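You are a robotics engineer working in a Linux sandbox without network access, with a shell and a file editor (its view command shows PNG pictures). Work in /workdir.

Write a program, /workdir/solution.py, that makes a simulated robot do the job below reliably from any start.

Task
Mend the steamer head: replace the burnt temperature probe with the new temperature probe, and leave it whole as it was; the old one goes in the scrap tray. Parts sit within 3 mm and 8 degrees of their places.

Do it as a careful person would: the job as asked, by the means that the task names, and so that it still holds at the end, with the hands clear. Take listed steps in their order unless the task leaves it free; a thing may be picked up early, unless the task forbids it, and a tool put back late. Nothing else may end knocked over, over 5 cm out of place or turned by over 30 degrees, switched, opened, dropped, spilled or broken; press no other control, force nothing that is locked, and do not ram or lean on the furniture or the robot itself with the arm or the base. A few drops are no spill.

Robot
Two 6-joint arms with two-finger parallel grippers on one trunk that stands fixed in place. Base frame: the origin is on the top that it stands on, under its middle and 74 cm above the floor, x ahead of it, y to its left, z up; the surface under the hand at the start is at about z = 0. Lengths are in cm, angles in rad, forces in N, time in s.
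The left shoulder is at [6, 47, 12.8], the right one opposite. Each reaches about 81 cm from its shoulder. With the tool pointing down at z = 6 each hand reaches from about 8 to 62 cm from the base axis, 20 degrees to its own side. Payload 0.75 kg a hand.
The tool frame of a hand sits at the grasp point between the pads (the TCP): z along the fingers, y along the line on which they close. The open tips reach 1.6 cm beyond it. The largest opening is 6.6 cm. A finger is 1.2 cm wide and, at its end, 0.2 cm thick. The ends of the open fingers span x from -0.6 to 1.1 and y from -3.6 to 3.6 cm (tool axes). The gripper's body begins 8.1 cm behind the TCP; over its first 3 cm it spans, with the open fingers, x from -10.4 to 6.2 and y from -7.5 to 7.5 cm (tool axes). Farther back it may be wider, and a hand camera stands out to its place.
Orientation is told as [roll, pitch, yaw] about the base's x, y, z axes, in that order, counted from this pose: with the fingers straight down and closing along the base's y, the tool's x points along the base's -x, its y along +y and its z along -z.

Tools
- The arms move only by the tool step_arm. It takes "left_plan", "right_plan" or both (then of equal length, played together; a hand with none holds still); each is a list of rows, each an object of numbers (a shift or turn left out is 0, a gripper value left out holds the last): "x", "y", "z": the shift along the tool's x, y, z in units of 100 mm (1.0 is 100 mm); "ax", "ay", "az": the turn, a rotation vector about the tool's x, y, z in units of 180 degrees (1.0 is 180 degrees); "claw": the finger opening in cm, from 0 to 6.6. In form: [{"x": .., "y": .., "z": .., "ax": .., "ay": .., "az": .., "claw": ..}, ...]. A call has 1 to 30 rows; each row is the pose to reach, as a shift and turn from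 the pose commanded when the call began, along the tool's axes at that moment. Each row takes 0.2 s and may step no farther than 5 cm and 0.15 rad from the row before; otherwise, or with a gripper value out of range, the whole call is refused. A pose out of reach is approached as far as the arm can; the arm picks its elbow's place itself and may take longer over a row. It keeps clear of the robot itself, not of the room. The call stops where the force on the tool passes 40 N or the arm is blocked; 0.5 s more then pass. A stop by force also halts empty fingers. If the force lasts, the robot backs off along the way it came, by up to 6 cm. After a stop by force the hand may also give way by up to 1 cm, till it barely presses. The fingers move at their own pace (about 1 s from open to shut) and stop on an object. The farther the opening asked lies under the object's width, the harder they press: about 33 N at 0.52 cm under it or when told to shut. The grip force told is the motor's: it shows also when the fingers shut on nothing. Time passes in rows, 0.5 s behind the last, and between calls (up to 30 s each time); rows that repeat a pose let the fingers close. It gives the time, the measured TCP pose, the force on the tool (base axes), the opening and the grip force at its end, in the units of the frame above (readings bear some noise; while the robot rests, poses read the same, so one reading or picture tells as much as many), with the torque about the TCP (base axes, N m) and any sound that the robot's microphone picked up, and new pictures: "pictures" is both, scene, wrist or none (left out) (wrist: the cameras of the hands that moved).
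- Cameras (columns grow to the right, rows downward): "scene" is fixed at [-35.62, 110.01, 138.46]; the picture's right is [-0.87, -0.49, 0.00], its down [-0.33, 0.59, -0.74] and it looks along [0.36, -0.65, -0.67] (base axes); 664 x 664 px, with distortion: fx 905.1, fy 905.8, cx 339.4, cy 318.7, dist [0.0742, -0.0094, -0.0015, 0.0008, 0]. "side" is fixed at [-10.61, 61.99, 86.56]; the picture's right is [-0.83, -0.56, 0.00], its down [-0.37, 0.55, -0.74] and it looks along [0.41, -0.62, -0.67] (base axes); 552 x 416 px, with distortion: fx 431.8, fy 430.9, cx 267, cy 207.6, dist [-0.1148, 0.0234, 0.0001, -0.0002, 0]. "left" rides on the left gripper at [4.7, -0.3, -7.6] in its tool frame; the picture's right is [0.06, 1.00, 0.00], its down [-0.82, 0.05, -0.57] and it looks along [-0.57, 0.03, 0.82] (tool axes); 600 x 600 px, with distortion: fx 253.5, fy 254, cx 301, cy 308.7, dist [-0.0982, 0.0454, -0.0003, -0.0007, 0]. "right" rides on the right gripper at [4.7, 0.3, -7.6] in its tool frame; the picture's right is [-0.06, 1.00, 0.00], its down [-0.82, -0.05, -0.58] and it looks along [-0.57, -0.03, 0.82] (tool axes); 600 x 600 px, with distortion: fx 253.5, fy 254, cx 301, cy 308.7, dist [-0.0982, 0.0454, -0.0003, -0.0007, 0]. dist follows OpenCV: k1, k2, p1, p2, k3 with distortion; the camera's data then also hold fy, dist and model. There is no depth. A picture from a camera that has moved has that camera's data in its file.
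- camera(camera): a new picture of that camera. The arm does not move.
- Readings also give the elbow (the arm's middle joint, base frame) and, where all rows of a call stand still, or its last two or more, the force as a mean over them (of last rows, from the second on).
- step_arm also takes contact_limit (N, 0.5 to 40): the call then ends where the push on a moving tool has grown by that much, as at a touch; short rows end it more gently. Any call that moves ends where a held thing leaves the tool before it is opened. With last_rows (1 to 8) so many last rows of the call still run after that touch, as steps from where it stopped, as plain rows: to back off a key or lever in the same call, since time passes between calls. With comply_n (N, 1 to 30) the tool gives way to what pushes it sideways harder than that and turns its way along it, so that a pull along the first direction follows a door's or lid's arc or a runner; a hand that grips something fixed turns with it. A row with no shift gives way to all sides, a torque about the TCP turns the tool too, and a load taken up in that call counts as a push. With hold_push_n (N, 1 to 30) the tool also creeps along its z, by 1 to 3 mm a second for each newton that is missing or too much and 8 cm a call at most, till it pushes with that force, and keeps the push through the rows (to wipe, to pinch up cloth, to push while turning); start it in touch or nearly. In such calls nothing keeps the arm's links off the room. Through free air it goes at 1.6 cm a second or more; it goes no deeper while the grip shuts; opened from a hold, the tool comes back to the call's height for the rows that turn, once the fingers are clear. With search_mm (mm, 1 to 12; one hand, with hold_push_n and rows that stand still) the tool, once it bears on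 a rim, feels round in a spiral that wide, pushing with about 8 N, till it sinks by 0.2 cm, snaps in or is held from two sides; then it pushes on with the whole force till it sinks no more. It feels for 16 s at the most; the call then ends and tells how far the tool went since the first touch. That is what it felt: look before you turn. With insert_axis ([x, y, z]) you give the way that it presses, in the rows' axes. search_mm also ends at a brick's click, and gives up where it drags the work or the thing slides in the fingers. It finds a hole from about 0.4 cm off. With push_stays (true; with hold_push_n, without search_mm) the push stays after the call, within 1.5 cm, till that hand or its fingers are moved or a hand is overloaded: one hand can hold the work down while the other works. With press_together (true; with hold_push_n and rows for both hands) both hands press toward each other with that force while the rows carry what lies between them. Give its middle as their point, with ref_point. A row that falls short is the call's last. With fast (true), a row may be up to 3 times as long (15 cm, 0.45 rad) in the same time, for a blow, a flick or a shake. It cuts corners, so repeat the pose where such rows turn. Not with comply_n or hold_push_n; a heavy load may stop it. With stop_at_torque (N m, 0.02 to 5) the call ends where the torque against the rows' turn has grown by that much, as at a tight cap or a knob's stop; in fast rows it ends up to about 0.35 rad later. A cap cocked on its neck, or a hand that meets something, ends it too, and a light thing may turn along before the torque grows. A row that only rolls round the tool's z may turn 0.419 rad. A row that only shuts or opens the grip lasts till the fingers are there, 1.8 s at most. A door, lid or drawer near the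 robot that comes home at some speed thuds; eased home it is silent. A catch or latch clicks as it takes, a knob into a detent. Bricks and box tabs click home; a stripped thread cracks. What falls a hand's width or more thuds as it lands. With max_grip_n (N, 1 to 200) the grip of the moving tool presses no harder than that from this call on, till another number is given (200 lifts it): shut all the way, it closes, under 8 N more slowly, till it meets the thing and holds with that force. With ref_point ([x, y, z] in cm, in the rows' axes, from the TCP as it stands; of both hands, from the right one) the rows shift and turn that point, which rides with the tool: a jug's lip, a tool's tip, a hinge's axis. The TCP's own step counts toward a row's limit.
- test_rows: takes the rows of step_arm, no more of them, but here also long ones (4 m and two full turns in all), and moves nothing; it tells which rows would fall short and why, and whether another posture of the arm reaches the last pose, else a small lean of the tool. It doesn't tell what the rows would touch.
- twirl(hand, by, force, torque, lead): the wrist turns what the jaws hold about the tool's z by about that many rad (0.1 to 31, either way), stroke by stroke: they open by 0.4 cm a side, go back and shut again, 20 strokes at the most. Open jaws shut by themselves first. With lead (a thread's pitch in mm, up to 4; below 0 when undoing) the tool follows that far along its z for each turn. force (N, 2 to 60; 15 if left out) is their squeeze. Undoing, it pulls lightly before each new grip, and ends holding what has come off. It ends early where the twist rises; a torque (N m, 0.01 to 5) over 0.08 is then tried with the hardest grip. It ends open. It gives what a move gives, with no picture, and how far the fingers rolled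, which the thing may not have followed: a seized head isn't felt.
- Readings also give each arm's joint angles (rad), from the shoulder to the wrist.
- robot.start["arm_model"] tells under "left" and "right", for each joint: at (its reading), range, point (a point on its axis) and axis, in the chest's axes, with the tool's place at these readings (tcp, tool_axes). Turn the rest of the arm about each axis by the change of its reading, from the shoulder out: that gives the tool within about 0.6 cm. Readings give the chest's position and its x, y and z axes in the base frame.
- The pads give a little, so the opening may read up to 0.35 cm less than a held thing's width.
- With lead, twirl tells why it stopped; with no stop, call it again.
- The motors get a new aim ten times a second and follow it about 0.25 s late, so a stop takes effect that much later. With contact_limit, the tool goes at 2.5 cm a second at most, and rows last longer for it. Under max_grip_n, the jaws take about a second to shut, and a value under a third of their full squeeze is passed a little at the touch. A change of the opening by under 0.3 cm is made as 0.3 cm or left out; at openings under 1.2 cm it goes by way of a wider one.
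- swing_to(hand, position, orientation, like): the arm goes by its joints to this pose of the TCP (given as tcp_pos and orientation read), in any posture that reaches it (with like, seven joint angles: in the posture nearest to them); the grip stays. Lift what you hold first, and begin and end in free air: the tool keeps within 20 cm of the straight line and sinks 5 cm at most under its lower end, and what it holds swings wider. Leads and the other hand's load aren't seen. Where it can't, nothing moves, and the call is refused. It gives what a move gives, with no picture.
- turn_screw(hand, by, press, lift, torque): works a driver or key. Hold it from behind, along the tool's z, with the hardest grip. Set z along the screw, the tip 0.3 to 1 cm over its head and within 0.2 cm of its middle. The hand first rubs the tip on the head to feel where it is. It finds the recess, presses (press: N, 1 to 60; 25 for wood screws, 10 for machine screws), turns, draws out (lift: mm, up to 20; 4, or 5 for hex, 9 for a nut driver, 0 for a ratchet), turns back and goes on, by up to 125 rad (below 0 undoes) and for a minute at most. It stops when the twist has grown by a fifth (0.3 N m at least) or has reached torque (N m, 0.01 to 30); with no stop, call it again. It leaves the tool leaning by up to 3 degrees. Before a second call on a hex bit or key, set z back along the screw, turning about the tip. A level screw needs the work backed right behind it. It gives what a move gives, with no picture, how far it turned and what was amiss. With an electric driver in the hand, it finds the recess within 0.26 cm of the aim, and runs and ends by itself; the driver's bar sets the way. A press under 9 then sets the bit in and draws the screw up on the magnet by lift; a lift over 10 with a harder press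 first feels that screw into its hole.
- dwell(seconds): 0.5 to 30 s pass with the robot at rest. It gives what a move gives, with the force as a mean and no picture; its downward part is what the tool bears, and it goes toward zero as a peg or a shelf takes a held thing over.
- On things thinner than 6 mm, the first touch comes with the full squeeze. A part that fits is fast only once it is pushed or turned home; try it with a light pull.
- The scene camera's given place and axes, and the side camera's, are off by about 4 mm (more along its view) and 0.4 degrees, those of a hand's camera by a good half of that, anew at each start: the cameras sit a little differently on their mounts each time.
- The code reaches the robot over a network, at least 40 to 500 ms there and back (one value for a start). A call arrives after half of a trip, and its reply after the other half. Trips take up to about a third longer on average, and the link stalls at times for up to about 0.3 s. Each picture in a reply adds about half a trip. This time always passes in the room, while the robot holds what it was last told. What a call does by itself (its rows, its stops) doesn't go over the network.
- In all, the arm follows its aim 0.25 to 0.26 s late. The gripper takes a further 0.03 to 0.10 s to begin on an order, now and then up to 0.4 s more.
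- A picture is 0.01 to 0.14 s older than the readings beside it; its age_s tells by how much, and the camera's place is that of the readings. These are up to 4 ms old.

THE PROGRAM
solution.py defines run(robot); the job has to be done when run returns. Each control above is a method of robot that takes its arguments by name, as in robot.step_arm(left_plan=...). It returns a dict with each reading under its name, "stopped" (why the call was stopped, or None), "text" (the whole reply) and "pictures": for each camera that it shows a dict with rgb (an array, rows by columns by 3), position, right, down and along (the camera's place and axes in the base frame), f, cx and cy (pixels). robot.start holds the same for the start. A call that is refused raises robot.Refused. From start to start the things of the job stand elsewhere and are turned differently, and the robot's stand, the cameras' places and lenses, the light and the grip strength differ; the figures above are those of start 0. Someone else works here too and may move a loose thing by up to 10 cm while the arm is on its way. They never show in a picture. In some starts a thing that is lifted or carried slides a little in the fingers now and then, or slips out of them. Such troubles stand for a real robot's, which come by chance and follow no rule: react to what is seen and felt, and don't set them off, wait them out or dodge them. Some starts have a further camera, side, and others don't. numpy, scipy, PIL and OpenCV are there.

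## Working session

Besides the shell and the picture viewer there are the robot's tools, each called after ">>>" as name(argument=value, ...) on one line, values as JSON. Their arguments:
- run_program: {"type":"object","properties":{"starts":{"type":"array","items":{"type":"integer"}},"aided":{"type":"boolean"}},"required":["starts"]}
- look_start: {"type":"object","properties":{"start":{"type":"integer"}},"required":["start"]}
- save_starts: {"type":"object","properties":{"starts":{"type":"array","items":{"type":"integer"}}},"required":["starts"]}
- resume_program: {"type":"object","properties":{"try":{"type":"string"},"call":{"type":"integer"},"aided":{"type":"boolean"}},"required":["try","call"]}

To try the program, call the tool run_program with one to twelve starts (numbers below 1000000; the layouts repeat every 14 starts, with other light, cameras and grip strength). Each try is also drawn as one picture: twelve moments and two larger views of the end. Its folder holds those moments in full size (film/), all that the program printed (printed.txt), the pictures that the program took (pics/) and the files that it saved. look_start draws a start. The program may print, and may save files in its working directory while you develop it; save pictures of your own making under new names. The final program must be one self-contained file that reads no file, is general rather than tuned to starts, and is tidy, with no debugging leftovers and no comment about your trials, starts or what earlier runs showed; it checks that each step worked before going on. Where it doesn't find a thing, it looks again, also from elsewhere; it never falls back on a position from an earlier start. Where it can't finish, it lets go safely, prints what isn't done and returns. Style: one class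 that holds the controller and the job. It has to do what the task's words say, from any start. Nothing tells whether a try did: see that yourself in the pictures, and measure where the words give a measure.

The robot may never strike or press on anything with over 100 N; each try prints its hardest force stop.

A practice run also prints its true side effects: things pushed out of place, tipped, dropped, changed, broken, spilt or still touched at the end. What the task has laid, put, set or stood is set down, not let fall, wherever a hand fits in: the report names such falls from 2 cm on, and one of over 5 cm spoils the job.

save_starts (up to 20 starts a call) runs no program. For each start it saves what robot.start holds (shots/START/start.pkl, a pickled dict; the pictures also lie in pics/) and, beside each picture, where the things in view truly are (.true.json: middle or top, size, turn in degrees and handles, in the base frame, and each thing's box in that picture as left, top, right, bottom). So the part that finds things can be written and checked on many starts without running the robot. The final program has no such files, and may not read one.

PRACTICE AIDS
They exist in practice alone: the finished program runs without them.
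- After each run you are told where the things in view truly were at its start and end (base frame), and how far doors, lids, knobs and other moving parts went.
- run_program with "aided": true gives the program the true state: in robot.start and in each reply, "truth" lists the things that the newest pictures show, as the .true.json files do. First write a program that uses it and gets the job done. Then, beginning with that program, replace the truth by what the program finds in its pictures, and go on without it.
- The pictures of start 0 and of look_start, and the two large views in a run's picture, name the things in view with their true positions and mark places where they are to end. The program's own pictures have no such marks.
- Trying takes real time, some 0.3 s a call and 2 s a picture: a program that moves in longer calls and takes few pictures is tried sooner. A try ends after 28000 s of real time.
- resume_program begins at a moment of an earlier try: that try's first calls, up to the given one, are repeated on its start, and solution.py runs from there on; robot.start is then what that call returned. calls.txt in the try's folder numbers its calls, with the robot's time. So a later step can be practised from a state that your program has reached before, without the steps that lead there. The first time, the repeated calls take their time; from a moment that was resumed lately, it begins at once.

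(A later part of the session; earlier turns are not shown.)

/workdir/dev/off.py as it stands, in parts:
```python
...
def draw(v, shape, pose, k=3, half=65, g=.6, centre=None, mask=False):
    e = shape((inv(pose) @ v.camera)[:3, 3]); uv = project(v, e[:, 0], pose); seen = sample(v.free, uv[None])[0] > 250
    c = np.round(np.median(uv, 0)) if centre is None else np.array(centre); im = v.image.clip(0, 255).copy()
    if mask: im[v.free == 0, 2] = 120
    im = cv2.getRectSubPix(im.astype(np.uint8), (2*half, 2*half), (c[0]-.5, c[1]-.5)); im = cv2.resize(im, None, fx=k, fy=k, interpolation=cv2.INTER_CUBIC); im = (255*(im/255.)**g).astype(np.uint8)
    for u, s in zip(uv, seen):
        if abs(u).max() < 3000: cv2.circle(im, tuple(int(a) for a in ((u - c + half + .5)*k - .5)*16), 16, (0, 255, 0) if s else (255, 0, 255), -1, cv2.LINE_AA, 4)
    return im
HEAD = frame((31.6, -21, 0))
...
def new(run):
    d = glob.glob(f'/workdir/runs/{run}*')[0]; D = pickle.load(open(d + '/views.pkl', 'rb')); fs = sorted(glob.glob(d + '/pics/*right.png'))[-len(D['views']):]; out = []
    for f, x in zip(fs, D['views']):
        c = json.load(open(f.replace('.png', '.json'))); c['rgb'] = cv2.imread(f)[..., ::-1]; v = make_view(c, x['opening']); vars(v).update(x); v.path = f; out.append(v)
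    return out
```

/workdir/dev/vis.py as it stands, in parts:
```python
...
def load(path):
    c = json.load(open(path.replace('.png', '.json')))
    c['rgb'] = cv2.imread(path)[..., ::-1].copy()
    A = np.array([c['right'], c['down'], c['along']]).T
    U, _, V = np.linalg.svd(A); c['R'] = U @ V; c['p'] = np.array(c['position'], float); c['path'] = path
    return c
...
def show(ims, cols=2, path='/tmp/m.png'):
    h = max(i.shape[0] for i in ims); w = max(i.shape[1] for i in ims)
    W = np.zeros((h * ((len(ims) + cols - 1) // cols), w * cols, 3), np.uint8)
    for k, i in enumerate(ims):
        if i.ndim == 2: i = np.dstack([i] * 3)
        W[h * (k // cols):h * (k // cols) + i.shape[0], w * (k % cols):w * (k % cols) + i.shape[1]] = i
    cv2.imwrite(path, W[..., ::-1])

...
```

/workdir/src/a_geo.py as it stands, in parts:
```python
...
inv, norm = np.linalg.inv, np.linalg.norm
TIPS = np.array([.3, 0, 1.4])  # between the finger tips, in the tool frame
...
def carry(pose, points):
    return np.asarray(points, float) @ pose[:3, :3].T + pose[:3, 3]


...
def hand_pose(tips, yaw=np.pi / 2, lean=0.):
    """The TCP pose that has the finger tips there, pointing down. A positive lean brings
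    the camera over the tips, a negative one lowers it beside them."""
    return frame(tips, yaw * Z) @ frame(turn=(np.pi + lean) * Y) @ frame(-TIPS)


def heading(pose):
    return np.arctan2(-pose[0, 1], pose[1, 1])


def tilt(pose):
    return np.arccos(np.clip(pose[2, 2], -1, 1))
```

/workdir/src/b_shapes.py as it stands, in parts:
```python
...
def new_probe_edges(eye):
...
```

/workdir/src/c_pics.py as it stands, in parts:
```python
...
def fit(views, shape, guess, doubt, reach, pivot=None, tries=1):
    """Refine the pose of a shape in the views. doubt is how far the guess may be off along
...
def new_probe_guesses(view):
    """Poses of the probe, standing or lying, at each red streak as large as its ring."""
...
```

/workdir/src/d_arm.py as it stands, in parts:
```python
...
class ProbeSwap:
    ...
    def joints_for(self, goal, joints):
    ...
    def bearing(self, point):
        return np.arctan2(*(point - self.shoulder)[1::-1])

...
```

```bash
cd /workdir && cat src/d_arm.py
```

```text
# ---------------------------------------------------------------- the robot and its job

class Mishap(Exception):
    """Something went amiss; the step is begun again, with a new look."""


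class ProbeSwap:
    JOINTS = [0, 1, 3, 4, 5, 6]
    STIFFNESS = np.array([30, 30, 35, 10, 10, 5]) * 1e3  # N cm per rad

    def __init__(self, robot):
        self.robot = robot
        self.model = robot.start['arm_model']['right']
        self.chest = frame(robot.start['chest position'])
        self.chest[:3, :3] = np.transpose(robot.start['chest axes'])
        self.heard = ''
        self.take_reading(robot.start)
        self.aim = self.joints                  # the joint angles last commanded
        self.bias = np.zeros(6)                 # true minus read joint angles
        self.sag = np.radians([-.1, -.3, -.1, .3, -.1, -.1])    # aim minus reading at rest ...
        self.play = np.radians([.18, .5, .4, .22, .35, .17])    # ... give or take the friction
        self.way = np.zeros(6)                  # the way each joint last turned
        self.mount = inv(self.tcp) @ make_view(robot.start['pictures']['right'], 0).camera
        self.shoulder = carry(self.chest, self.model['point'][1])
        self.album = []                         # the latest views
        self.head, self.head_edges = None, closed_head_edges
        self.cover = part('head cover', cover_edges, cover_guesses, 8, .55, 1.52, 7.65)
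        self.cap = part('contact cap', cap_edges, None, 2, .4, 2.02, 2.3)
        self.old = part('burnt probe', burnt_probe_edges, None, 2.4, .35, 1.06, 2.6)
        self.new = part('new probe', new_probe_edges, new_probe_guesses, 2.4, .5, 1.06, 2.8)
        self.tray = part('scrap tray', tray_edges, tray_guesses, 1, .5)
        self.held = self.hold = None            # the part in the hand, and its pose there
        self.snapped = False

    # ---- the arm

    def kinematics(self, joints):
        """The TCP pose at these joint angles, and the Jacobian."""
        model, pose, points, axes = self.model, self.chest, [], []
        for index, angle in zip(self.JOINTS, joints):
            point, axis = np.array(model['point'][index]), unit(np.array(model['axis'][index]))
            points.append(carry(pose, point))
            axes.append(pose[:3, :3] @ axis)
            pose = pose @ frame(point, axis * (angle - model['at'][index])) @ frame(-point)
        tool_axes = np.array(model['tool_axes'])
        pose = pose @ axes_frame(model['tcp'], tool_axes[0], tool_axes[2])
        return pose, np.c_[np.cross(axes, pose[:3, 3] - points), axes].T

    def joints_for(self, goal, joints):
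        for _ in range(12):
            pose, jacobian = self.kinematics(joints)
            step = np.linalg.solve(jacobian, gap(goal, pose))
            joints = joints + step / max(1, norm(step) / .5)
            if norm(step) < 1e-4:
                break
        return joints

    @property
    def tcp(self):
        return self.kinematics(self.joints + self.bias)[0]

    def take_reading(self, reply):
        roll, pitch, yaw = reply['right_orientation']
        pose = (frame(reply['right_tcp_pos'], yaw * Z) @ frame(turn=pitch * Y)
                @ frame(turn=roll * X) @ frame(turn=np.pi * Y))
        self.joints = self.joints_for(pose, np.array(reply['right_joint angles'])[self.JOINTS])
        self.opening = reply['right_opening']
        self.heard += str(reply.get('heard') or '')
        self.reply = reply

    def send(self, aims, claw=None, **options):
        """Play rows of joint aims; false if the call was stopped."""
        for first in range(0, len(aims), 30):
            origin, rows = inv(self.kinematics(self.aim)[0]), []
            for self.aim in aims[first:first + 30]:
                change = gap(origin @ self.kinematics(self.aim)[0], np.eye(4))
                values = np.r_[change[:3] / 10, change[3:] / np.pi].tolist()
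                rows.append(dict(zip(('x', 'y', 'z', 'ax', 'ay', 'az'), values)))
                if claw is not None:
                    rows[-1]['claw'] = claw
            self.take_reading(self.robot.step_arm(right_plan=rows, **options))
            if self.reply['stopped']:
                self.aim = self.joints
            if self.held and self.opening < self.held.width - .4 or 'left' in str(self.reply['stopped']):
                raise Mishap('a part slipped out of the fingers')
            if self.reply['stopped']:
                return False
        return True

    def move(self, goal, step=3., claw=None, free=True):
        """Go straight to a true pose, taking up the play of each joint as it turns back."""
        start, joints = self.tcp, self.joints + self.bias
        change = gap(goal, start)
        count = int(max(norm(change[:3]) / step, norm(change[3:]) / .1)) + 1
        aims, reached, run = [self.aim], joints, np.zeros(6)
        for part in np.r_[np.arange(1, count) / count, 1 - .3 / count, 1]:
            joints = self.joints_for(nudged(start, part * change), joints)
            turning = abs(joints - reached) > .0006
            way = np.where(turning, np.sign(joints - reached), self.way)
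            run = run * (way == self.way) + turning * abs(joints - reached)
            self.way, reached = way, np.where(turning, joints, reached)
            aims.append(np.where(turning, joints - self.bias + self.sag + self.play * way, aims[-1]))
        done = self.send(aims[1:] + aims[-1:], claw)
        if free:
            if not done:
                raise Mishap('the hand met something on its way')
            short = (run > 0) * np.clip(reached - self.bias - self.joints, -.008, .008)
            self.sag = self.sag + .5 * short
            self.play = np.clip(self.play + .12 * short * self.way, .001, .015)
        return done

    def settle(self, goal, step=3., tolerance=.15, point=TIPS):
        """Move, then correct till the point (in the tool frame) is where goal has it."""
        for _ in range(5):
            self.move(goal, step)
            if (norm(carry(goal, point) - carry(self.tcp, point)) < tolerance
                    and norm(gap(goal, self.tcp)[3:]) < .02):
                break

    def travel(self, goal, height=11.5, claw=None):
        """Go across with the finger tips at least that high, unless goal is close by."""
        start = self.tcp
        if norm(carry(goal, TIPS)[:2] - carry(start, TIPS)[:2]) > 2.5:
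            for pose in (start, goal):
                lacking = height - carry(pose, TIPS)[2]
                if lacking > .3:
                    self.move(raised(pose, lacking))
        self.move(goal, claw=claw)

    def reaches(self, goal):
        """Whether the arm takes this pose with its elbow and its wrist well bent."""
        bearing = self.bearing(goal[:3, 3])
        joints = self.joints_for(goal, np.array([bearing, .3, 1.6, 0, 1, bearing - heading(goal)]))
        low, high = np.transpose(self.model['range'])[:, self.JOINTS]
        return (norm(gap(goal, self.kinematics(joints)[0])) < .01 and joints[2] > .8
                and joints[4] > .3 and np.all((joints > low + .15) & (joints < high - .15)))

    def bearing(self, point):
        return np.arctan2(*(point - self.shoulder)[1::-1])

    def lower(self, goal, past):
        """Feel straight down towards goal and at most that far past it, till something bears
        the hand. Gives how far over goal that was."""
        height = self.tcp[2, 3] - goal[2, 3]
        while height > -past:
            height -= .6 if height > 1.2 else .3
            if not self.move(raised(goal, height), free=False):
                break
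            if self.tcp[2, 3] - goal[2, 3] > height + .4:
                break
        return self.tcp[2, 3] - goal[2, 3]

    def press(self, goal, limit):
        """Push straight down over goal, ever harder, till something snaps or the force that
        is read nears the limit; then ease off. True if it snapped."""
        force = 7
        while 'snap' not in self.heard and force < 1.6 * limit:
            force += 5
            joints = self.joints_for(raised(goal, self.tcp[2, 3] - goal[2, 3]), self.joints + self.bias)
            torques = -force * self.kinematics(joints)[1][2]
            aim = joints - self.bias + self.sag + torques / self.STIFFNESS
            if not self.send([aim] * 3) or norm(self.reply['right_wrist_force']) > limit:
                break
        self.relax()
        return 'snap' in self.heard

    def relax(self):
        aim = self.joints + self.sag
        self.send([(self.aim + aim) / 2, aim])

    def fingers(self, opening, force=200):
        return self.send([self.aim] * 3, opening, max_grip_n=force)

    # ---- the camera

    def snapshot(self):
        self.send([self.aim], pictures='wrist')
        view = make_view(self.reply['pictures']['right'], self.opening)
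        view.tcp = self.tcp
        view.camera = view.tcp @ self.mount
        return view

    def look(self):
        """A new view. Where it shows the head, that corrects the joint readings."""
        view = self.snapshot()
        if self.head_edges and norm(carry(view.tcp, TIPS)[:2] - self.head[:2, 3]) < 11:
            found = fit([view], self.head_edges, self.head, (.25, .015), 9, view.camera, 12)
            found = fit([view], self.head_edges, found.pose, (.25, .015), 3, view.camera)
            if found.share > .55 and found.hits > 70:
                self.correct(view, found.pose)
        self.album = self.album[-11:] + [view]
        return view

    def correct(self, view, head_seen):
        view.tcp = self.head @ inv(head_seen) @ view.tcp
        view.camera = view.tcp @ self.mount
        self.bias = self.joints_for(view.tcp, self.joints + self.bias) - self.joints

    def calibrate_camera(self):
        """Find where the camera truly sits on the hand, from the outline of the fingers."""
        views = []
        for opening in (1.5, 4, 6.6):
            self.fingers(opening)
            view = self.snapshot()
            view.free[:], view.camera = 255, self.mount
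            view.shape = lambda eye, opening=self.opening: finger_edges(opening)
            views.append(view)
        found = fit(views, None, np.eye(4), (.2, .2, .5, .004, .004, .004), 14, self.mount, 8)
        if found.share < .5:
            raise Mishap('the fingers do not show clearly')
        self.mount = inv(found.pose) @ self.mount
```

```bash
cd /workdir && cat src/e_job.py
```

```text
    # ---- finding things

    def sweep(self):
        """Go through the poses from which the table is searched."""
        for y, z, lean in ((-10, 13, -.45), (2, 13, -.45), (-38, 19, 0), (-24, 19, -.2),
                           (-18, 13, -.45), (-46, 19, 0), (-4, 19, 0), (11, 13, -.6)):
            for x in (35, 22):
                pose = hand_pose((x, y, z), lean=lean)
                if self.reaches(pose):
                    self.travel(pose, 13, None if self.held else 6.6)
                    yield

    def head_in(self, view):
        """The pose at which the closed head shows in a view, or None."""
        fits = [fit([view], closed_head_edges, guess, (.4, .035), 12, view.camera, 10)
                for guess in cover_guesses(view, [0])]
        found = best(fits, .6, 120)
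        return found and fit([view], closed_head_edges, found.pose, (.4, .035), 3, view.camera).pose

    def survey(self):
        """Find the head, and with it the errors of the joint readings."""
        self.travel(hand_pose((30, -25, 20), 0))
        self.calibrate_camera()
        for _ in chain([None], self.sweep()):
            head = self.head_in(self.snapshot())
            if head is not None:
                break
        else:
            raise Mishap('the steamer head was not found')
        head, sightings = frame((*head[:2, 3], 0), heading(head) * Z), []
        for tips, yaw in (((-2, -6, 18), 0), ((-2, 8, 18), 0), ((-9, 3, 19), np.pi / 2)):
            self.travel(head @ hand_pose(tips, yaw))
            view = self.snapshot()
            seen = self.head_in(view)
            if seen is not None:
                sightings.append((view, seen, self.joints))
        if not sightings or sightings[-1][0] is not view:
            raise Mishap('the steamer head does not show clearly')

        def strain(change):
            """Small where one small set of joint errors explains all the sightings."""
            pose = head @ frame((*change[:2], 0), change[2] * Z)
            biases = np.array([self.joints_for(pose @ inv(seen) @ view.tcp, joints) - joints
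                               for view, seen, joints in sightings]) * [4, 3, 2, 1, 1, 1]
            return np.r_[biases.mean(0), 10 * (biases - biases.mean(0)).ravel()]

        change = least_squares(strain, np.zeros(3)).x
        self.head = self.cover.pose = head @ frame((*change[:2], 0), change[2] * Z)
        self.cap.pose, self.old.pose = raised(self.head, CAP_SEAT_Z), raised(self.head, PROBE_SEAT_Z)
        for view, seen, _ in sightings:
            self.correct(view, seen)
            self.album.append(view)
        return True

    def doubt(self, part, pose):
        """How far a rough pose of the part may be off, along and about its own axes."""
        if part is self.tray:
            return 1.2, 1.2, .1, .01, .01, .25
        if part is self.cover:
            return .6, .6, .8, .15, .15, .12
        if part is self.cap:
            return .5, .5, .3, .15, .15, .2
        if tilt(pose) < .1:
            return .4, .4, .15, .02, .02, .001
        return .4, .4, .4, .15, .15, .001

    def spot(self, part, views, guesses):
        """The pose of a part near one of the guesses, or None."""
        fits = [fit(views, part.edges, guess, self.doubt(part, guess), 9, tries=8) for guess in guesses]
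        found = best(fits, part.share * .8, 20)
        return found and found.pose

    def inspect(self, part, hint):
        """Two views of a place, from different sides."""
        middle = carry(hint, part.middle)
        bearing, views = self.bearing(middle), []
        height = max(middle[2] + 5.5, 9) + 5 * (part is self.tray)
        for yaw in (bearing - .7, min(bearing + .7, np.pi / 2)):
            for lean, back in ((-.25, 0), (-.45, 2), (-.6, 6), (-.7, 12)):
                tips = np.r_[middle[:2], height] - back * frame(turn=bearing * Z)[:3, 0]
                tips[0] = min(tips[0], 39)
                if self.reaches(hand_pose(tips, yaw, lean)):
                    self.travel(hand_pose(tips, yaw, lean), claw=None if self.held else 6.6)
                    views.append(self.look())
                    break
        return views

    def confirm(self, part, views, hint):
        """The pose of the part near the hint if every view bears it out, else None."""
        pose = self.spot(part, views, [hint]) if views else None
        for view in views if pose is not None else ():
            found = fit([view], part.edges, pose, (.12, .01), 5, tries=4)
            if found.share < part.share:
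                return None
        return None if pose is None else found.pose

    def hints(self, part):
        """Poses at which the part may be: where it last was, then wherever it seems to show."""
        if part.pose is not None:
            yield part.pose
        for view in chain(self.album[::-1], (self.look() for _ in self.sweep())):
            if part.guesses:
                yield self.spot(part, [view], part.guesses(view))

    def locate(self, part):
        """Find a part and see it from two sides; gives its pose."""
        refuted = []
        for hint in self.hints(part):
            if hint is not None and all(norm(gap(hint, old)) > 1 for old in refuted):
                part.pose = self.confirm(part, self.inspect(part, hint), hint)
                if part.pose is not None:
                    return part.pose
                refuted.append(hint)
        raise Mishap(f'the {part.name} was not found')

    # ---- handling

    def fits(self, tcp, opening):
        """Whether the hand has room at a pose, and the arm reaches it."""
        points = carry(inv(self.head) @ tcp, hand_points(opening))
        return (points[:, 2] > ground(points)).all() and self.reaches(tcp)

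    def choose_grip(self, part, leans, spins, goal=None):
        """The hand's pose on a part. leans from its axis and spins about it come in order of
        preference; the hand must also fit when the part is at goal."""
        options = []
        for (rank, lean), spin in product(enumerate(leans), spins):
            grip = hand_pose(part.grip * Z, np.pi / 2 + spin, lean) @ frame(.4 * abs(np.sin(lean)) * Z)
            tcp = part.pose @ grip
            slant, yaw = np.pi - tilt(tcp), heading(tcp)
            if slant < .9 and -.5 < yaw < 2.6:
                options.append((.2 * rank + slant ** 2 + .3 * abs(yaw - np.pi / 2), spin, grip))
        for _, spin, grip in sorted(options, key=lambda option: option[0]):
            if (part is self.old or part is self.new):
                pose, grip = part.pose @ frame(turn=spin * Z), frame(turn=-spin * Z) @ grip
            else:
                pose = part.pose
            if (all(self.fits(pose @ grip @ frame(-back * Z), part.width + 1.5) for back in (0, 2, 4.5))
                    and self.reaches(raised(pose @ grip, 6))
                    and (goal is None or self.fits(goal @ grip, part.width + 1))):
                part.pose = pose
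                return grip

    def take(self, part, grip):
        """Grip a part, looking at it once more on the way."""
        if grip is None:
            raise Mishap(f'the hand cannot get at the {part.name}')
        self.travel(part.pose @ grip @ frame(-4.5 * Z), claw=part.width + 2)
        self.settle(part.pose @ grip @ frame(-2.6 * Z), tolerance=.2)
        found = fit([self.look()], part.edges, part.pose, (.1, .1, .06, .008, .008, .008), 7, tries=8)
        if found.share > part.share:
            part.pose = found.pose
        elif part.guesses:
            raise Mishap(f'the {part.name} is not where it was')
        self.settle(part.pose @ grip, 1, .12)
        self.fingers(0)
        if abs(self.opening - part.width) > .3:
            raise Mishap(f'the {part.name} was not gripped')
        self.held, self.hold = part, inv(self.tcp) @ part.pose

    def check_hold(self):
        """Look how the part now sits in the fingers."""
        view = self.look()
        found = fit([view], self.held.edges, view.tcp @ self.hold, (.2, .06, .25, .02, .06, .03), 7,
                    view.tcp @ frame(TIPS - Z), 12)
        if found.share > self.held.share * .8:
            self.hold = inv(view.tcp) @ found.pose
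        return found

    def holding_at(self, pose):
        """The TCP pose that brings the held part to pose."""
        return pose @ inv(self.hold)

    def bring(self, pose):
        self.move(self.holding_at(pose), 2)

    def lift(self, height):
        """Draw the held part straight up, off its seat if it has one, till its frame is that high."""
        start = self.tcp
        for rise in np.arange(.7, 2.6, .3):
            self.move(raised(start, rise), free=False)
            if self.tcp[2, 3] > start[2, 3] + .45:
                break
        else:
            raise Mishap(f'the {self.held.name} does not come off')
        self.move(raised(start, max(height - (start @ self.hold)[2, 3], 1.5)), 1.5)

    def release(self):
        part, self.held = self.held, None
        self.relax()
        part.pose = self.tcp @ self.hold
        self.fingers(part.width + 1.6)
        self.move(self.tcp @ frame(-3.5 * Z), 1)

    def set_down(self, pose):
        self.settle(self.holding_at(raised(pose, .9)), 1.5, .25)
        self.lower(self.holding_at(pose), 1)
        self.release()

    def seat(self, pose, depth, snaps):
        """Lower the held part that deep into its seat, press it till it snaps, and let go."""
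        for _ in range(3):
            self.settle(self.holding_at(raised(pose, depth + 1)), 1.5, .25)
            self.check_hold()
            self.settle(self.holding_at(raised(pose, depth + .35)), 1, .1, self.hold[:3, 3])
            self.heard = ''
            height = self.lower(self.holding_at(pose), .6)
            if height > .4:
                self.check_hold()
                height = (self.tcp @ self.hold)[2, 3] - pose[2, 3]
            if height < .7 and (not snaps or self.press(self.holding_at(pose), 34)):
                self.snapped = snaps
                return self.release()
        raise Mishap(f'the {self.held.name} does not go home')

    def back_off(self):
        """Let go of what is held, once it rests on something, and raise the hand."""
        if self.held:
            self.held.pose = self.tcp @ self.hold
            if self.opening > self.held.width - .4:
                self.lower(self.tcp, 9)
                self.release()
        self.held = None
        self.relax()
        self.fingers(max(self.opening, 2.6))
        self.move(raised(self.tcp, max(13 - carry(self.tcp, TIPS)[2], 1)), 1.5, free=False)

    def at_home(self, part, height, shift, turn):
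        """Whether a part is within that shift and turn of its seat."""
        pose = inv(raised(self.head, height)) @ part.pose
        angle = tilt(pose) if (part is self.old or part is self.new) else norm(gap(pose, np.eye(4))[3:])
        return norm(carry(pose, part.middle) - part.middle) < shift and angle < turn

    # ---- the steps: each looks, and gives True if it sees its work done; else it acts

    def remove_cover(self):
        cover = self.cover
        if not self.at_home(cover, 0, .01, .01):
            pose = inv(self.head) @ self.locate(cover)
            if tilt(pose) < .1 and beyond(RIM_OUT, carry(pose, COVER_TOP[:, 0])).min() > 0:
                self.head_edges = open_head_edges
                return True
        place = self.head @ frame((-16.6, 0, -COVER_FOOT_Z))
        self.take(cover, self.choose_grip(cover, [0], [0, np.pi]))
        self.head_edges = None
        self.lift(2.8)
        self.bring(raised(place, COVER_FOOT_Z + 2.8))
        self.set_down(place)

    def remove_cap(self):
        cap = self.cap
        axis = carry(inv(self.head) @ self.locate(cap), np.outer(range(5), Z))
        if norm(axis[:, :2], axis=1).min() > 1.8:
            return True
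        place = self.head @ frame((0, 4.4, FLOOR_Z))
        self.take(cap, self.choose_grip(cap, [0], [0]))
        self.lift(6.8)
        self.bring(raised(place, 6.8 - FLOOR_Z))
        self.set_down(place)
        cap.pose = place @ frame((0, -.5, .55), .38 * X)

    def scrap_old_probe(self):
        old = self.old
        tray = self.locate(self.tray)
        if norm(self.locate(old)[:2, 3] - tray[:2, 3]) < 3:
            return True
        self.take(old, self.choose_grip(old, [0], [0]))
        self.lift(5.8)
        place = frame(tray[:3, 3] + TRAY_FLOOR_Z * Z)
        self.bring(raised(place, 5.4))
        self.set_down(place)

    def fit_new_probe(self):
        new, home = self.new, raised(self.head, PROBE_SEAT_Z)
        self.locate(new)
        if self.at_home(new, PROBE_SEAT_Z, .35, .12):
            return True
        spins = np.arange(-np.pi, np.pi, np.pi / 12)
        self.take(new, self.choose_grip(new, [-.3, -.45, -.6, -.75], spins, home))
        self.lift(2)
        self.bring(frame((*new.pose[:2, 3], 7)) @ frame(turn=heading(new.pose) * Z))
        self.bring(raised(self.head, 7))
        self.seat(home, BORE_Z - PROBE_SEAT_Z, False)

    def refit_cap(self):
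        cap, home = self.cap, raised(self.head, CAP_SEAT_Z)
        self.locate(cap)
        if self.snapped and self.at_home(cap, CAP_SEAT_Z, .28, .12):
            self.snapped = False
            return True
        self.take(cap, self.choose_grip(cap, [0, .25, -.25, .5, -.5, .75, -.75], [0], home))
        self.lift(0)
        self.bring(self.head @ frame((0, 4, 6.9)))
        self.bring(raised(self.head, 6.9))
        self.seat(home, 3.5, True)

    def refit_cover(self):
        cover = self.cover
        self.locate(cover)
        if self.snapped and self.at_home(cover, 0, .28, .1):
            return True
        self.take(cover, self.choose_grip(cover, [0], [0, np.pi], self.head))
        self.head_edges = None
        self.lift(3)
        self.bring(raised(self.head, 3))
        self.seat(self.head, .5, True)

    def run(self):
        steps = [(self.survey, 'find the steamer head'),
                 (self.remove_cover, 'take off the cover'),
                 (self.remove_cap, 'pull off the contact cap'),
                 (self.scrap_old_probe, 'put the burnt probe in the scrap tray'),
                 (self.fit_new_probe, 'put in the new probe'),
                 (self.refit_cap, 'press on the contact cap'),
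                 (self.refit_cover, 'press on the cover')]
        while steps and self.carry_out(*steps[0]):
            steps.pop(0)
        self.back_off()
        print('Not done: ' + '; '.join(text for _, text in steps) if steps else 'The head is mended.')

    def carry_out(self, step, text):
        for _ in range(6):
            try:
                if step():
                    return True
            except Mishap as mishap:
                print(f'On the way to {text}: {mishap}.')
                self.back_off()
        return False


def run(robot):
    ProbeSwap(robot).run()
```

```bash
cd /workdir && cat dev/tail.py dev/y2.py dev/off.py dev/zoom.py mk.sh pr.sh; ls runs
```

```text
# ======== dev only
import pickle, time
np.set_printoptions(precision=2, suppress=True, linewidth=220)
def plog(*a):
    with open('log.txt', 'a') as f: print(*a, file=f)
def n(): return '%3d' % (Dev.ncall - 1)
class Dev(ProbeSwap):
    views = []; truth = {}; ncall = 0; forces = []; verbose = False; drops = {}; count = {}
    def take_reading(s, reply):
        super().take_reading(reply); Dev.ncall += 1; s.forces.append([round(f) for f in reply['right_wrist_force']])
        for t in reply.get('truth') or []: s.truth[t['name']] = dict(t, at=Dev.ncall - 1)
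        if reply.get('heard') or reply.get('stopped'): plog(n(), '!! t', reply['time'], reply.get('heard'), str(reply.get('stopped'))[:90], 'at', carry(s.kinematics(s.joints)[0], TIPS))
    def move(s, goal, *a, **k):
        r = super().move(goal, *a, **k)
        if s.verbose:
            e = gap(s.tcp @ frame(TIPS), goal @ frame(TIPS))
            plog(n(), 'mv', carry(goal, TIPS), 'err', e[:3], np.degrees(e[3:]).round(1), 'F', s.reply['right_wrist_force'], 'op', s.opening)
        return r
    def snapshot(s):
        v = super().snapshot(); v.n = Dev.ncall - 1; v.truth = s.reply.get('truth'); v.head = s.head; v.held = s.held and s.held.name; v.hold = s.hold; s.views.append(v); return v
    def correct(s, view, *a):
        t = s.tcp; super().correct(view, *a); e = gap(s.tcp @ frame(TIPS), t @ frame(TIPS))
        if norm(e[:3]) > .2: plog(n(), 'fix jump', e[:3], np.degrees(e[3:]).round(1), 'bias', np.degrees(s.bias).round(1))
    def cmp(s, part, T):
        if T is None: return 'None'
        c = {'head cover': (0, .3, 6.7), 'contact cap': (0, .2, 2), 'scrap tray': (0, 0, 1.1)}.get(part.name, (0, 0, 2.3)); T = frame((31.6, -21, 0)) @ inv(s.head) @ T
        out = '%s tilt %.0f yaw %.0f' % (carry(T, c), np.degrees(tilt(T)), np.degrees(heading(T)) - 90)
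        for k, t in s.truth.items():
            if k.replace('temperature ', '') == part.name: out += ' | true@%d %s %s %s' % (t['at'], t['centre'], t['tilt'], t['yaw'])
        return out
    def confirm(s, part, views, hint):
        r = super().confirm(part, views, hint)
        sh = [round(fit([v], part.edges, hint if r is None else r, (.12, .01), 5, tries=4).share, 2) for v in views]
        plog(n(), 'confirm', part.name, 'ok' if r is not None else 'NO', list(map(float, sh)), s.cmp(part, hint if r is None else r)); return r
    def check_hold(s):
        h = s.hold; r = super().check_hold(); e = gap(s.hold, h)
        plog(n(), 'hold %.2f %d' % (r.share, r.hits), 'change', e[:3], np.degrees(e[3:]).round(1), s.cmp(s.held, s.tcp @ s.hold)); return r
    def lower(s, *a, **k):
        r = super().lower(*a, **k); plog(n(), 'lowered to %.2f' % r); return r
    def press(s, *a, **k):
        s.forces = []; r = super().press(*a, **k); plog(n(), 'pressed', r, gap(s.tcp, a[0])[:3], s.forces[-3:-1]); return r
    def take(s, part, grip):
        super().take(part, grip); plog(n(), 'taken', part.name, s.opening, 'slant %.2f yaw %.2f' % (np.pi - tilt(s.tcp), heading(s.tcp)), s.cmp(part, part.pose))
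    def carry_out(s, step, text):
        plog(n(), '====', text, 't', s.reply['time']); s.step = step.__name__
        def wrapped():
            try: return step()
            except Mishap as m: plog(n(), 'MISHAP', m); raise
        return super().carry_out(wrapped, text)
    def save(s):
        out = [{k: x for k, x in vars(v).items() if k not in ('image', 'free', 'shape')} for v in s.views]
        pickle.dump(dict(views=out, head=s.head, mount=s.mount), open('views.pkl', 'wb'))
def run(robot):
    s = Dev(robot)
    try: s.run()
    except Exception:
        import traceback; plog(traceback.format_exc()); print('CRASH')
    finally: plog(n(), 'end t', s.reply['time'], 'head', s.head[:3, 3], '%.1f' % np.degrees(heading(s.head)), 'cpu %.0f' % time.process_time()); s.save()
import sys, pickle, glob, json, os
exec(''.join(open(f).read() for f in sorted(glob.glob('/workdir/src/[abc]_*.py'))))
from vis import show
np.set_printoptions(precision=2, suppress=True, linewidth=200)
def rpy(p, o): return frame(p, o[2]*Z) @ frame(turn=o[1]*Y) @ frame(turn=o[0]*X) @ frame(turn=np.pi*Y)
def old(run):
    log = pickle.load(open(f'/workdir/runs/{run}/log.pkl', 'rb')); fs = sorted(glob.glob(f'/workdir/runs/{run}/pics/*right.png'))
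    L = [(t, r) for t, r, _ in log if 'right' in r.get('pictures', {})]; out = []
    for f, (t, r) in zip(fs[-len(L):], L):
        v = make_view(r['pictures']['right'], r['right_opening']); v.tag = t; v.path = f; v.truth = r.get('truth'); v.tool = rpy(r['right_tcp_pos'], r['right_orientation']); out.append(v)
    return out
def draw(v, shape, pose, k=3, half=65, g=.6, centre=None, mask=False):
    e = shape((inv(pose) @ v.camera)[:3, 3]); uv = project(v, e[:, 0], pose); seen = sample(v.free, uv[None])[0] > 250
    c = np.round(np.median(uv, 0)) if centre is None else np.array(centre); im = v.image.clip(0, 255).copy()
    if mask: im[v.free == 0, 2] = 120
    im = cv2.getRectSubPix(im.astype(np.uint8), (2*half, 2*half), (c[0]-.5, c[1]-.5)); im = cv2.resize(im, None, fx=k, fy=k, interpolation=cv2.INTER_CUBIC); im = (255*(im/255.)**g).astype(np.uint8)
    for u, s in zip(uv, seen):
        if abs(u).max() < 3000: cv2.circle(im, tuple(int(a) for a in ((u - c + half + .5)*k - .5)*16), 16, (0, 255, 0) if s else (255, 0, 255), -1, cv2.LINE_AA, 4)
    return im
HEAD = frame((31.6, -21, 0))
def fix(v, shape, reach=16, tries=25):
    r = fit([v], shape, HEAD, (.6,.035), reach, v.camera, tries); r = fit([v], shape, r.pose, (.6,.035), 3, v.camera); v.camera = HEAD @ inv(r.pose) @ v.camera; return r
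def new(run):
    d = glob.glob(f'/workdir/runs/{run}*')[0]; D = pickle.load(open(d + '/views.pkl', 'rb')); fs = sorted(glob.glob(d + '/pics/*right.png'))[-len(D['views']):]; out = []
    for f, x in zip(fs, D['views']):
        c = json.load(open(f.replace('.png', '.json'))); c['rgb'] = cv2.imread(f)[..., ::-1]; v = make_view(c, x['opening']); vars(v).update(x); v.path = f; out.append(v)
    return out
import sys, cv2, numpy as np
from vis import show
# zoom.py cols k half gamma file:cx,cy ...
cols,k,half,g=int(sys.argv[1]),float(sys.argv[2]),int(sys.argv[3]),float(sys.argv[4]); ims=[]
for a in sys.argv[5:]:
    f,c=a.split(':'); cx,cy=map(int,c.split(',')); im=cv2.imread(f)[...,::-1]
    im=cv2.getRectSubPix(im,(2*half,2*half),(cx-.5,cy-.5)); im=cv2.resize(im,None,fx=k,fy=k,interpolation=cv2.INTER_CUBIC)
    im=(255*(im/255.)**g).astype(np.uint8); cv2.putText(im,f.replace('pics/','')[-24:-4],(2,12),0,.45,(0,255,0)); ims.append(im)
show(ims,cols)
#!/bin/bash
cd /workdir; if [ -z "$1" ]; then cat src/[a-z]_*.py > solution.py; else cat src/[a-z]_*.py dev/tail.py dev/$1.py > solution.py; fi; python3 -m py_compile solution.py
#!/bin/bash
sed "s/'size': [^]]*], //; s/'name': //; s/temperature //" runs/$1*/log.txt | cut -c1-${2:-170}
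002_start1
003_start1
004_start1
005_start1
006_start2
006_start3
006_start4
006_start5
007_start3
008_start2
009_start2
010_start2
011_start0
011_start1
011_start3
011_start4
012_start0
012_start4
```

View /workdir/start0/pics/000_scene.png

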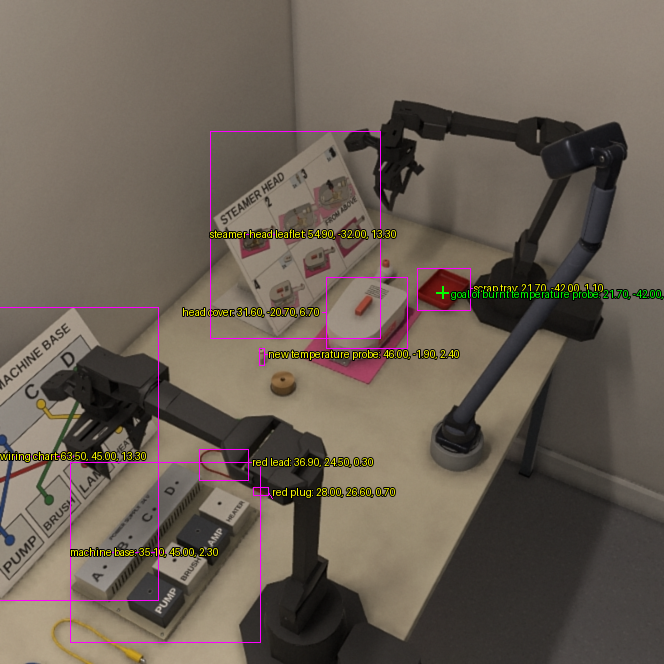

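```bash
cd /workdir && ls runs/012_start0 runs/012_start0/film && ./pr.sh 012_start0 200 | grep -v "fix jump" | tail -50
```

```text
runs/012_start0:
calls.txt
film
film.png
log.txt
pics
printed.txt
solution.py
views.pkl

runs/012_start0/film:
00_0s.png
01_18s.png
02_35s.png
03_55s.png
04_73s.png
05_90s.png
06_110s.png
07_136s.png
08_162s.png
09_193s.png
10_231s.png
11_263s.png
  0 ==== find the steamer head t 0.0
 14 ==== take off the cover t 24.8
 19 taken head cover 1.51 slant 0.01 yaw 1.55 [ 31.6 -20.7   6.7] tilt 0 yaw -90 | true@19 [31.6, -20.7, 6.7] 0 -90.0
 20 !! t 34.7 pop None at [ 31.47 -21.43   8.44]
 27 lowered to 0.00
 34 confirm head cover ok [0.85, 0.89] [ 15.14 -20.74   2.27] tilt 0 yaw -91 | true@34 [15.2, -20.6, 2.2] 0 -90.0
 34 ==== pull off the contact cap t 60.5
 40 confirm contact cap ok [0.75, 0.7] [ 31.61 -20.77   4.51] tilt 0 yaw -90 | true@40 [31.6, -20.8, 4.6] 0 -90.0
 45 taken contact cap 2.02 slant 0.00 yaw 1.55 [ 31.61 -20.78   4.5 ] tilt 0 yaw -90 | true@45 [31.6, -20.8, 4.6] 0 -90.0
 46 !! t 84.3 pop None at [ 31.54 -21.37   5.53]
 54 lowered to -0.16
 61 confirm contact cap ok [0.65, 0.52] [ 31.71 -17.34   3.76] tilt 21 yaw -92 | true@61 [31.7, -17.3, 3.8] 24 -90.0
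 61 ==== put the burnt probe in the scrap tray t 111.4
 66 confirm scrap tray ok [0.62, 0.95] [ 22.   -41.96   1.07] tilt 0 yaw -6 | true@66 [21.7, -42.0, 1.1] 0 -96.0
 71 confirm burnt probe ok [0.68, 0.56] [ 31.61 -20.91   3.91] tilt 1 yaw -90 | true@71 [31.6, -21.0, 3.8] 0 -90.0
 76 taken burnt probe 1.04 slant 0.01 yaw 1.56 [ 31.61 -20.89   3.92] tilt 1 yaw -90 | true@76 [31.6, -21.0, 3.8] 0 -90.0
 83 lowered to 0.54
 90 confirm scrap tray ok [0.67, 0.96] [ 22.07 -41.96   1.14] tilt 1 yaw -6 | true@90 [21.9, -42.0, 1.1] 0 -97.0
 94 confirm burnt probe ok [0.75, 0.88] [ 22.29 -41.9    3.04] tilt 1 yaw -89 | true@94 [22.0, -41.9, 2.8] 0 -78.0
 94 ==== put in the new probe t 183.5
100 confirm new probe NO [0.11, 0.2] [ 38.13 -22.58   0.62] tilt 96 yaw -104 | true@100 [46.0, -1.9, 2.4] 0 42.0
106 confirm new probe NO [0.3, 0.33] [ 25.38 -38.11   1.75] tilt 97 yaw -42 | true@106 [46.0, -1.9, 2.4] 0 42.0
108 !! t 221.4 None stopped in row 12 (right hand): the arm was blocked (upper arm on something outside); the  at [ 19.7  -41.69  10.71]
108 MISHAP the hand met something on its way
112 !! t 228.2 None stopped in row 3 (right hand): the arm was blocked (upper arm on something outside); the c at [ 20.5  -42.69  12.78]
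112 MISHAP the hand met something on its way
116 !! t 234.7 None stopped in row 3 (right hand): the arm was blocked (upper arm on something outside); the c at [ 20.82 -42.56  13.85]
116 MISHAP the hand met something on its way
120 !! t 241.3 None stopped in row 3 (right hand): the arm was blocked (upper arm on something outside); the c at [ 20.99 -42.69  14.98]
120 MISHAP the hand met something on its way
124 !! t 248.3 None stopped in row 3 (right hand): the arm was blocked (upper arm on something outside); the c at [ 21.34 -42.36  15.85]
124 MISHAP the hand met something on its way
128 !! t 254.8 None stopped in row 3 (right hand): the arm was blocked; the commanded pose is now the measured at [ 21.89 -41.76  17.14]
128 MISHAP the hand met something on its way
134 end t 262.5 head [ 32.19 -21.19   0.  ] -0.8 cpu 23
```

View /workdir/runs/012_start0/film/10_231s.png

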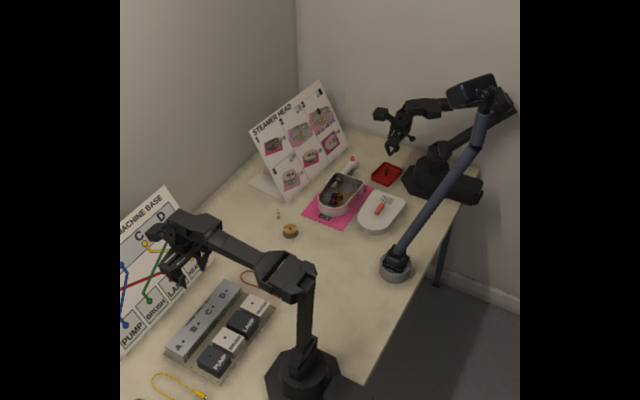

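```bash
cd /workdir && sed -n 105,114p runs/012_start0/calls.txt | cut -c1-400; python3 -c "
import pickle
s=pickle.load(open('shots/0/start.pkl','rb'))
import pprint; pprint.pprint(s['arm_model']['right'],width=200)
"
```

```text
105 213.3 s step_arm
106 214.3 s step_arm
107 218.2 s step_arm
108 221.4 s step_arm
109 222.6 s step_arm
110 224.1 s step_arm
111 225.6 s step_arm
112 228.2 s step_arm
113 229.3 s step_arm
114 230.6 s step_arm
{'at': [0.32638, -0.22375, 0.0, 1.70815, -0.00175, 1.67098, 0.32446],
 'axis': [[0.0, 0.0, 1.0], [-0.3206, 0.9472, 0.0], [0.0, 0.0, 0.0], [-0.3206, 0.9472, 0.0], [0.9437, 0.3194, 0.0862], [-0.3204, 0.9473, -0.0017], [-0.0126, -0.0061, -0.9999]],
 'point': [[6.0, -47.0, -4.8], [6.0, -47.0, 0.0], [6.0, -47.0, 0.0], [5.2, -47.27, 30.58], [24.07, -40.88, 32.3], [33.51, -37.69, 33.16], [33.37, -37.75, 22.69]],
 'range': [[-3.05433, 3.05433], [-1.81514, 1.22173], [0.0, 0.0], [0.03491, 3.10669], [-3.05433, 3.05433], [-1.8326, 2.19911], [-3.05433, 3.05433]],
 'slides': [False, False, False, False, False, False, False],
 'tcp': [33.26, -37.81, 13.19],
 'tool_axes': [[-0.9999, -0.0009, 0.0118], [-0.0009, 1.0, -0.0061], [-0.0118, -0.0061, -0.9999]]}
```

```bash
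cd /workdir/dev && cat > k1.py <<'E'
import pickle, glob, numpy as np
exec(''.join(open(f).read() for f in sorted(glob.glob('/workdir/src/[a-e]_*.py'))))
np.set_printoptions(precision=2, suppress=True, linewidth=200)
class R: start = pickle.load(open('/workdir/shots/0/start.pkl','rb'))
s = ProbeSwap(R)
def jj(goal):
    b = s.bearing(goal[:3,3]); return s.joints_for(goal, np.array([b,.3,1.6,0,1,b-heading(goal)]))
def elbow(j): return s.shoulder + 31.3*np.array([np.sin(j[1]+.196)*np.cos(j[0]), np.sin(j[1]+.196)*np.sin(j[0]), np.cos(j[1]+.196)])
if __name__ == '__main__':
  for run in ('012_start0','012_start4','011_start1'):
    D = pickle.load(open(f'/workdir/runs/{run}/views.pkl','rb'))
    J = np.array([jj(v['tcp']) for v in D['views']]); o = np.argsort(J[:,1])[:4]
    for i in o: print(run, carry(D['views'][i]['tcp'], TIPS), J[i], elbow(J[i]))
  for tips, yaw, lean in (((19.7,-41.7,10.7), 1.05, -.25), ((19.7,-41.7,10.7), -.35, -.25),((21.9,-41.8,17.1), -.35, -.25), ((22,-42,3), 1.57, 0), ((22,-42,8), 1.57, 0), ((22,-42,13), 1.57, 0), ((22,-42,19), 1.57, 0), ((22,-46,19), 1.57, 0),((15,-21,3),1.57,0)):
    j = jj(hand_pose(tips,yaw,lean)); print(tips,yaw,lean,j,elbow(j))
E
python3 k1.py; grep -n "elbow" ../runs/012_start0/printed.txt | head -3
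```

```text
012_start0 [ 21.86 -42.19  14.04] [ 0.54 -0.79  2.47 -0.21  1.3   0.99] [ -8.92 -55.91  38.81]
012_start0 [ 22.18 -42.15  13.98] [ 0.04 -0.76  2.46  0.22  1.3  -1.  ] [-10.74 -47.6   39.22]
012_start0 [ 22.23 -42.08  13.78] [ 0.53 -0.75  2.46 -0.21  1.29  0.97] [ -8.11 -55.33  39.44]
012_start0 [ 22.4  -42.    14.06] [ 0.05 -0.75  2.45  0.21  1.29 -0.99] [-10.36 -47.87  39.44]
012_start4 [ 26.83 -44.72  14.15] [ 0.28 -0.61  2.38 -0.2   1.2   0.95] [ -6.16 -50.55  41.4 ]
012_start4 [ 26.76 -44.97  13.95] [-0.1  -0.6   2.38  0.22  1.21 -0.96] [ -6.27 -45.77  41.55]
012_start4 [ 27.21 -45.07  13.87] [ 0.27 -0.58  2.37 -0.2   1.2   0.94] [ -5.25 -50.11  41.82]
012_start4 [ 27.38 -45.02  13.99] [-0.09 -0.58  2.36  0.21  1.2  -0.94] [ -5.56 -45.97  41.84]
011_start1 [ 27.7  -40.32  14.05] [ 0.3  -0.41  2.23  0.01  1.31 -1.27] [ -0.46 -49.01  43.34]
011_start1 [ 28.25 -43.14   6.72] [ 0.18 -0.31  2.41  0.01  1.03 -1.4 ] [  2.36 -47.66  43.86]
011_start1 [ 14.92 -21.05  10.5 ] [ 1.24 -0.2   2.16 -0.    1.17 -0.33] [  5.97 -47.12  44.08]
011_start1 [ 14.92 -21.04  10.5 ] [ 1.24 -0.2   2.16 -0.    1.17 -0.33] [  5.97 -47.11  44.08]
(19.7, -41.7, 10.7) 1.05 -0.25 [ 0.09 -0.83  2.6   0.22  1.24 -1.02] [-12.5  -48.6   37.97]
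(19.7, -41.7, 10.7) -0.35 -0.25 [ 0.66 -0.82  2.6  -0.22  1.24  1.07] [ -8.49 -58.29  38.11]
(21.9, -41.8, 17.1) -0.35 -0.25 [ 0.55 -0.78  2.36 -0.2   1.4   0.92] [ -8.65 -56.04  38.92]
(22, -42, 3) 1.57 0 [ 0.32 -0.43  2.65 -0.    0.92 -1.25] [ -0.8  -49.26  43.25]
(22, -42, 8) 1.57 0 [ 0.32 -0.55  2.54 -0.    1.16 -1.25] [ -4.28 -50.41  42.14]
(22, -42, 13) 1.57 0 [ 0.32 -0.62  2.4  -0.    1.36 -1.25] [ -6.1  -51.02  41.36]
(22, -42, 19) 1.57 0 [ 0.32 -0.64  2.21 -0.    1.57 -1.25] [ -6.76 -51.23  41.04]
(22, -46, 19) 1.57 0 [ 0.08 -0.67  2.23 -0.    1.58 -1.49] [ -8.22 -48.16  40.64]
(15, -21, 3) 1.57 0 [ 1.24 -0.05  2.3  -0.    0.9  -0.33] [  7.45 -42.8   43.76]
```

```bash
cd /workdir/dev && cat > h1.py <<'E'
from off import *
import sys
def doubt(p): return (.4,.4,.15,.02,.02,.001) if tilt(p) < .1 else (.4,.4,.4,.15,.15,.001)
out=[]
for run in sys.argv[1:]:
    V = new(run); tr=None
    for v in V:
        for t in v.truth or []:
            if t['name'].startswith('new'): tr=t
    first = next(t for v in V for t in (v.truth or []) if t['name'].startswith('new'))
    cur=first
    for i,v in enumerate(V):
        for t in v.truth or []:
            if t['name'].startswith('new'): cur=t
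        if v.head is None or (vars(v).get('held')): continue
        off = (v.head @ inv(HEAD))
        for g in new_probe_guesses(v):
            f = fit([v], new_probe_edges, g, doubt(g), 9, tries=8)
            d = norm(carry(f.pose,(0,0,2.3)) - carry(off, cur['centre']))
            out.append((run,i,tilt(g)>.1,d<1.2,f.share,f.hits,f.pose))
pickle.dump(out,open('/tmp/h1_%s.pkl'%sys.argv[1],'wb'))
E
(python3 h1.py 012_start0 011_start1 011_start3 & python3 h1.py 012_start4 011_start0 011_start4; wait) 2>&1 | tail; python3 - <<'E'
import pickle,glob,numpy as np
o=sum((pickle.load(open(f,'rb')) for f in glob.glob('/tmp/h1_*.pkl')),[])
for ly in (0,1):
  for tr in (0,1):
    s=sorted([(round(float(x[4]),2),int(x[5])) for x in o if x[2]==ly and x[3]==tr],reverse=True)
    print('lying' if ly else 'stand','true' if tr else 'false',len(s),s[:25] if not tr else s)
E
```

```text
Traceback (most recent call last):
  File "/workdir/dev/h1.py", line 15, in <module>
    if v.head is None or (vars(v).get('held')): continue
       ^^^^^^
AttributeError: 'types.SimpleNamespace' object has no attribute 'head'
Traceback (most recent call last):
  File "/workdir/dev/h1.py", line 15, in <module>
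    if v.head is None or (vars(v).get('held')): continue
       ^^^^^^
AttributeError: 'types.SimpleNamespace' object has no attribute 'head'
stand false 0 []
stand true 0 []
lying false 0 []
lying true 0 []
```

```bash
cd /workdir/dev && sed -i "s/v = make_view(c, x\['opening'\]); vars(v).update(x)/v = make_view(c, x['opening']); v.head = D['head']; vars(v).update(x)/" off.py && (python3 h1.py 012_start0 011_start1 011_start3 & python3 h1.py 012_start4 011_start0 011_start4; wait) 2>&1 | tail; cat > h1r.py <<'E'
import pickle,glob,numpy as np
o=sum((pickle.load(open(f,'rb')) for f in glob.glob('/tmp/h1_*.pkl')),[])
for ly in (0,1):
  for tr in (0,1):
    s=sorted([(round(float(x[4]),2),int(x[5])) for x in o if x[2]==ly and x[3]==tr],reverse=True)
    print('lying' if ly else 'stand','true' if tr else 'false',len(s),s[:25] if not tr else s)
E
python3 h1r.py
```

```text
stand false 460 [(0.97, 7), (0.92, 7), (0.8, 16), (0.79, 11), (0.71, 17), (0.69, 56), (0.68, 56), (0.66, 54), (0.6, 50), (0.6, 29), (0.6, 19), (0.59, 28), (0.55, 49), (0.54, 41), (0.53, 45), (0.53, 29), (0.52, 41), (0.52, 37), (0.51, 40), (0.5, 39), (0.5, 20), (0.49, 43), (0.49, 31), (0.48, 37), (0.48, 22)]
stand true 27 [(0.76, 68), (0.76, 42), (0.75, 71), (0.74, 66), (0.73, 68), (0.72, 68), (0.72, 68), (0.72, 67), (0.72, 65), (0.71, 68), (0.71, 67), (0.71, 64), (0.69, 64), (0.69, 58), (0.68, 64), (0.68, 53), (0.68, 37), (0.68, 23), (0.67, 64), (0.67, 64), (0.66, 60), (0.65, 58), (0.64, 50), (0.62, 48), (0.51, 35), (0.5, 19), (0.49, 34)]
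lying false 1514 [(0.89, 8), (0.87, 7), (0.87, 6), (0.87, 5), (0.84, 6), (0.78, 4), (0.76, 9), (0.69, 13), (0.68, 7), (0.67, 10), (0.65, 37), (0.65, 7), (0.64, 49), (0.64, 42), (0.64, 25), (0.64, 24), (0.64, 8), (0.63, 40), (0.63, 17), (0.63, 7), (0.62, 59), (0.62, 53), (0.61, 37), (0.61, 29), (0.61, 26)]
lying true 18 [(0.66, 53), (0.63, 46), (0.62, 50), (0.58, 47), (0.58, 45), (0.56, 48), (0.55, 44), (0.54, 38), (0.53, 44), (0.53, 42), (0.5, 43), (0.49, 45), (0.46, 38), (0.42, 37), (0.42, 36), (0.4, 35), (0.39, 24), (0.36, 34)]
```

```bash
cd /workdir/dev && cat > h2.py <<'E'
from off import *
o=sum((pickle.load(open(f,'rb')) for f in glob.glob('/tmp/h1_*.pkl')),[])
VV={}
def V(r,i):
    if r not in VV: VV[r]=new(r)
    return VV[r][i]
ims=[]
tr=sorted([x for x in o if x[3] and not x[2]],key=lambda x:-x[4])[::3][:8]
fa=sorted([x for x in o if not x[3] and x[5]>25],key=lambda x:-x[4])[:24]
for x in tr+fa:
    v=V(x[0],x[1]); im=draw(v,lambda e:new_probe_edges(e)[::4],x[6],k=1.6,half=38,g=.8); cv2.putText(im,'%.2f %s'%(x[4],'L' if x[2] else 'S'),(2,12),0,.45,(255,255,0)); ims.append(cv2.resize(im,(122,122)))
show(ims,8)
E
python3 h2.py
```

```text
(no output)
```

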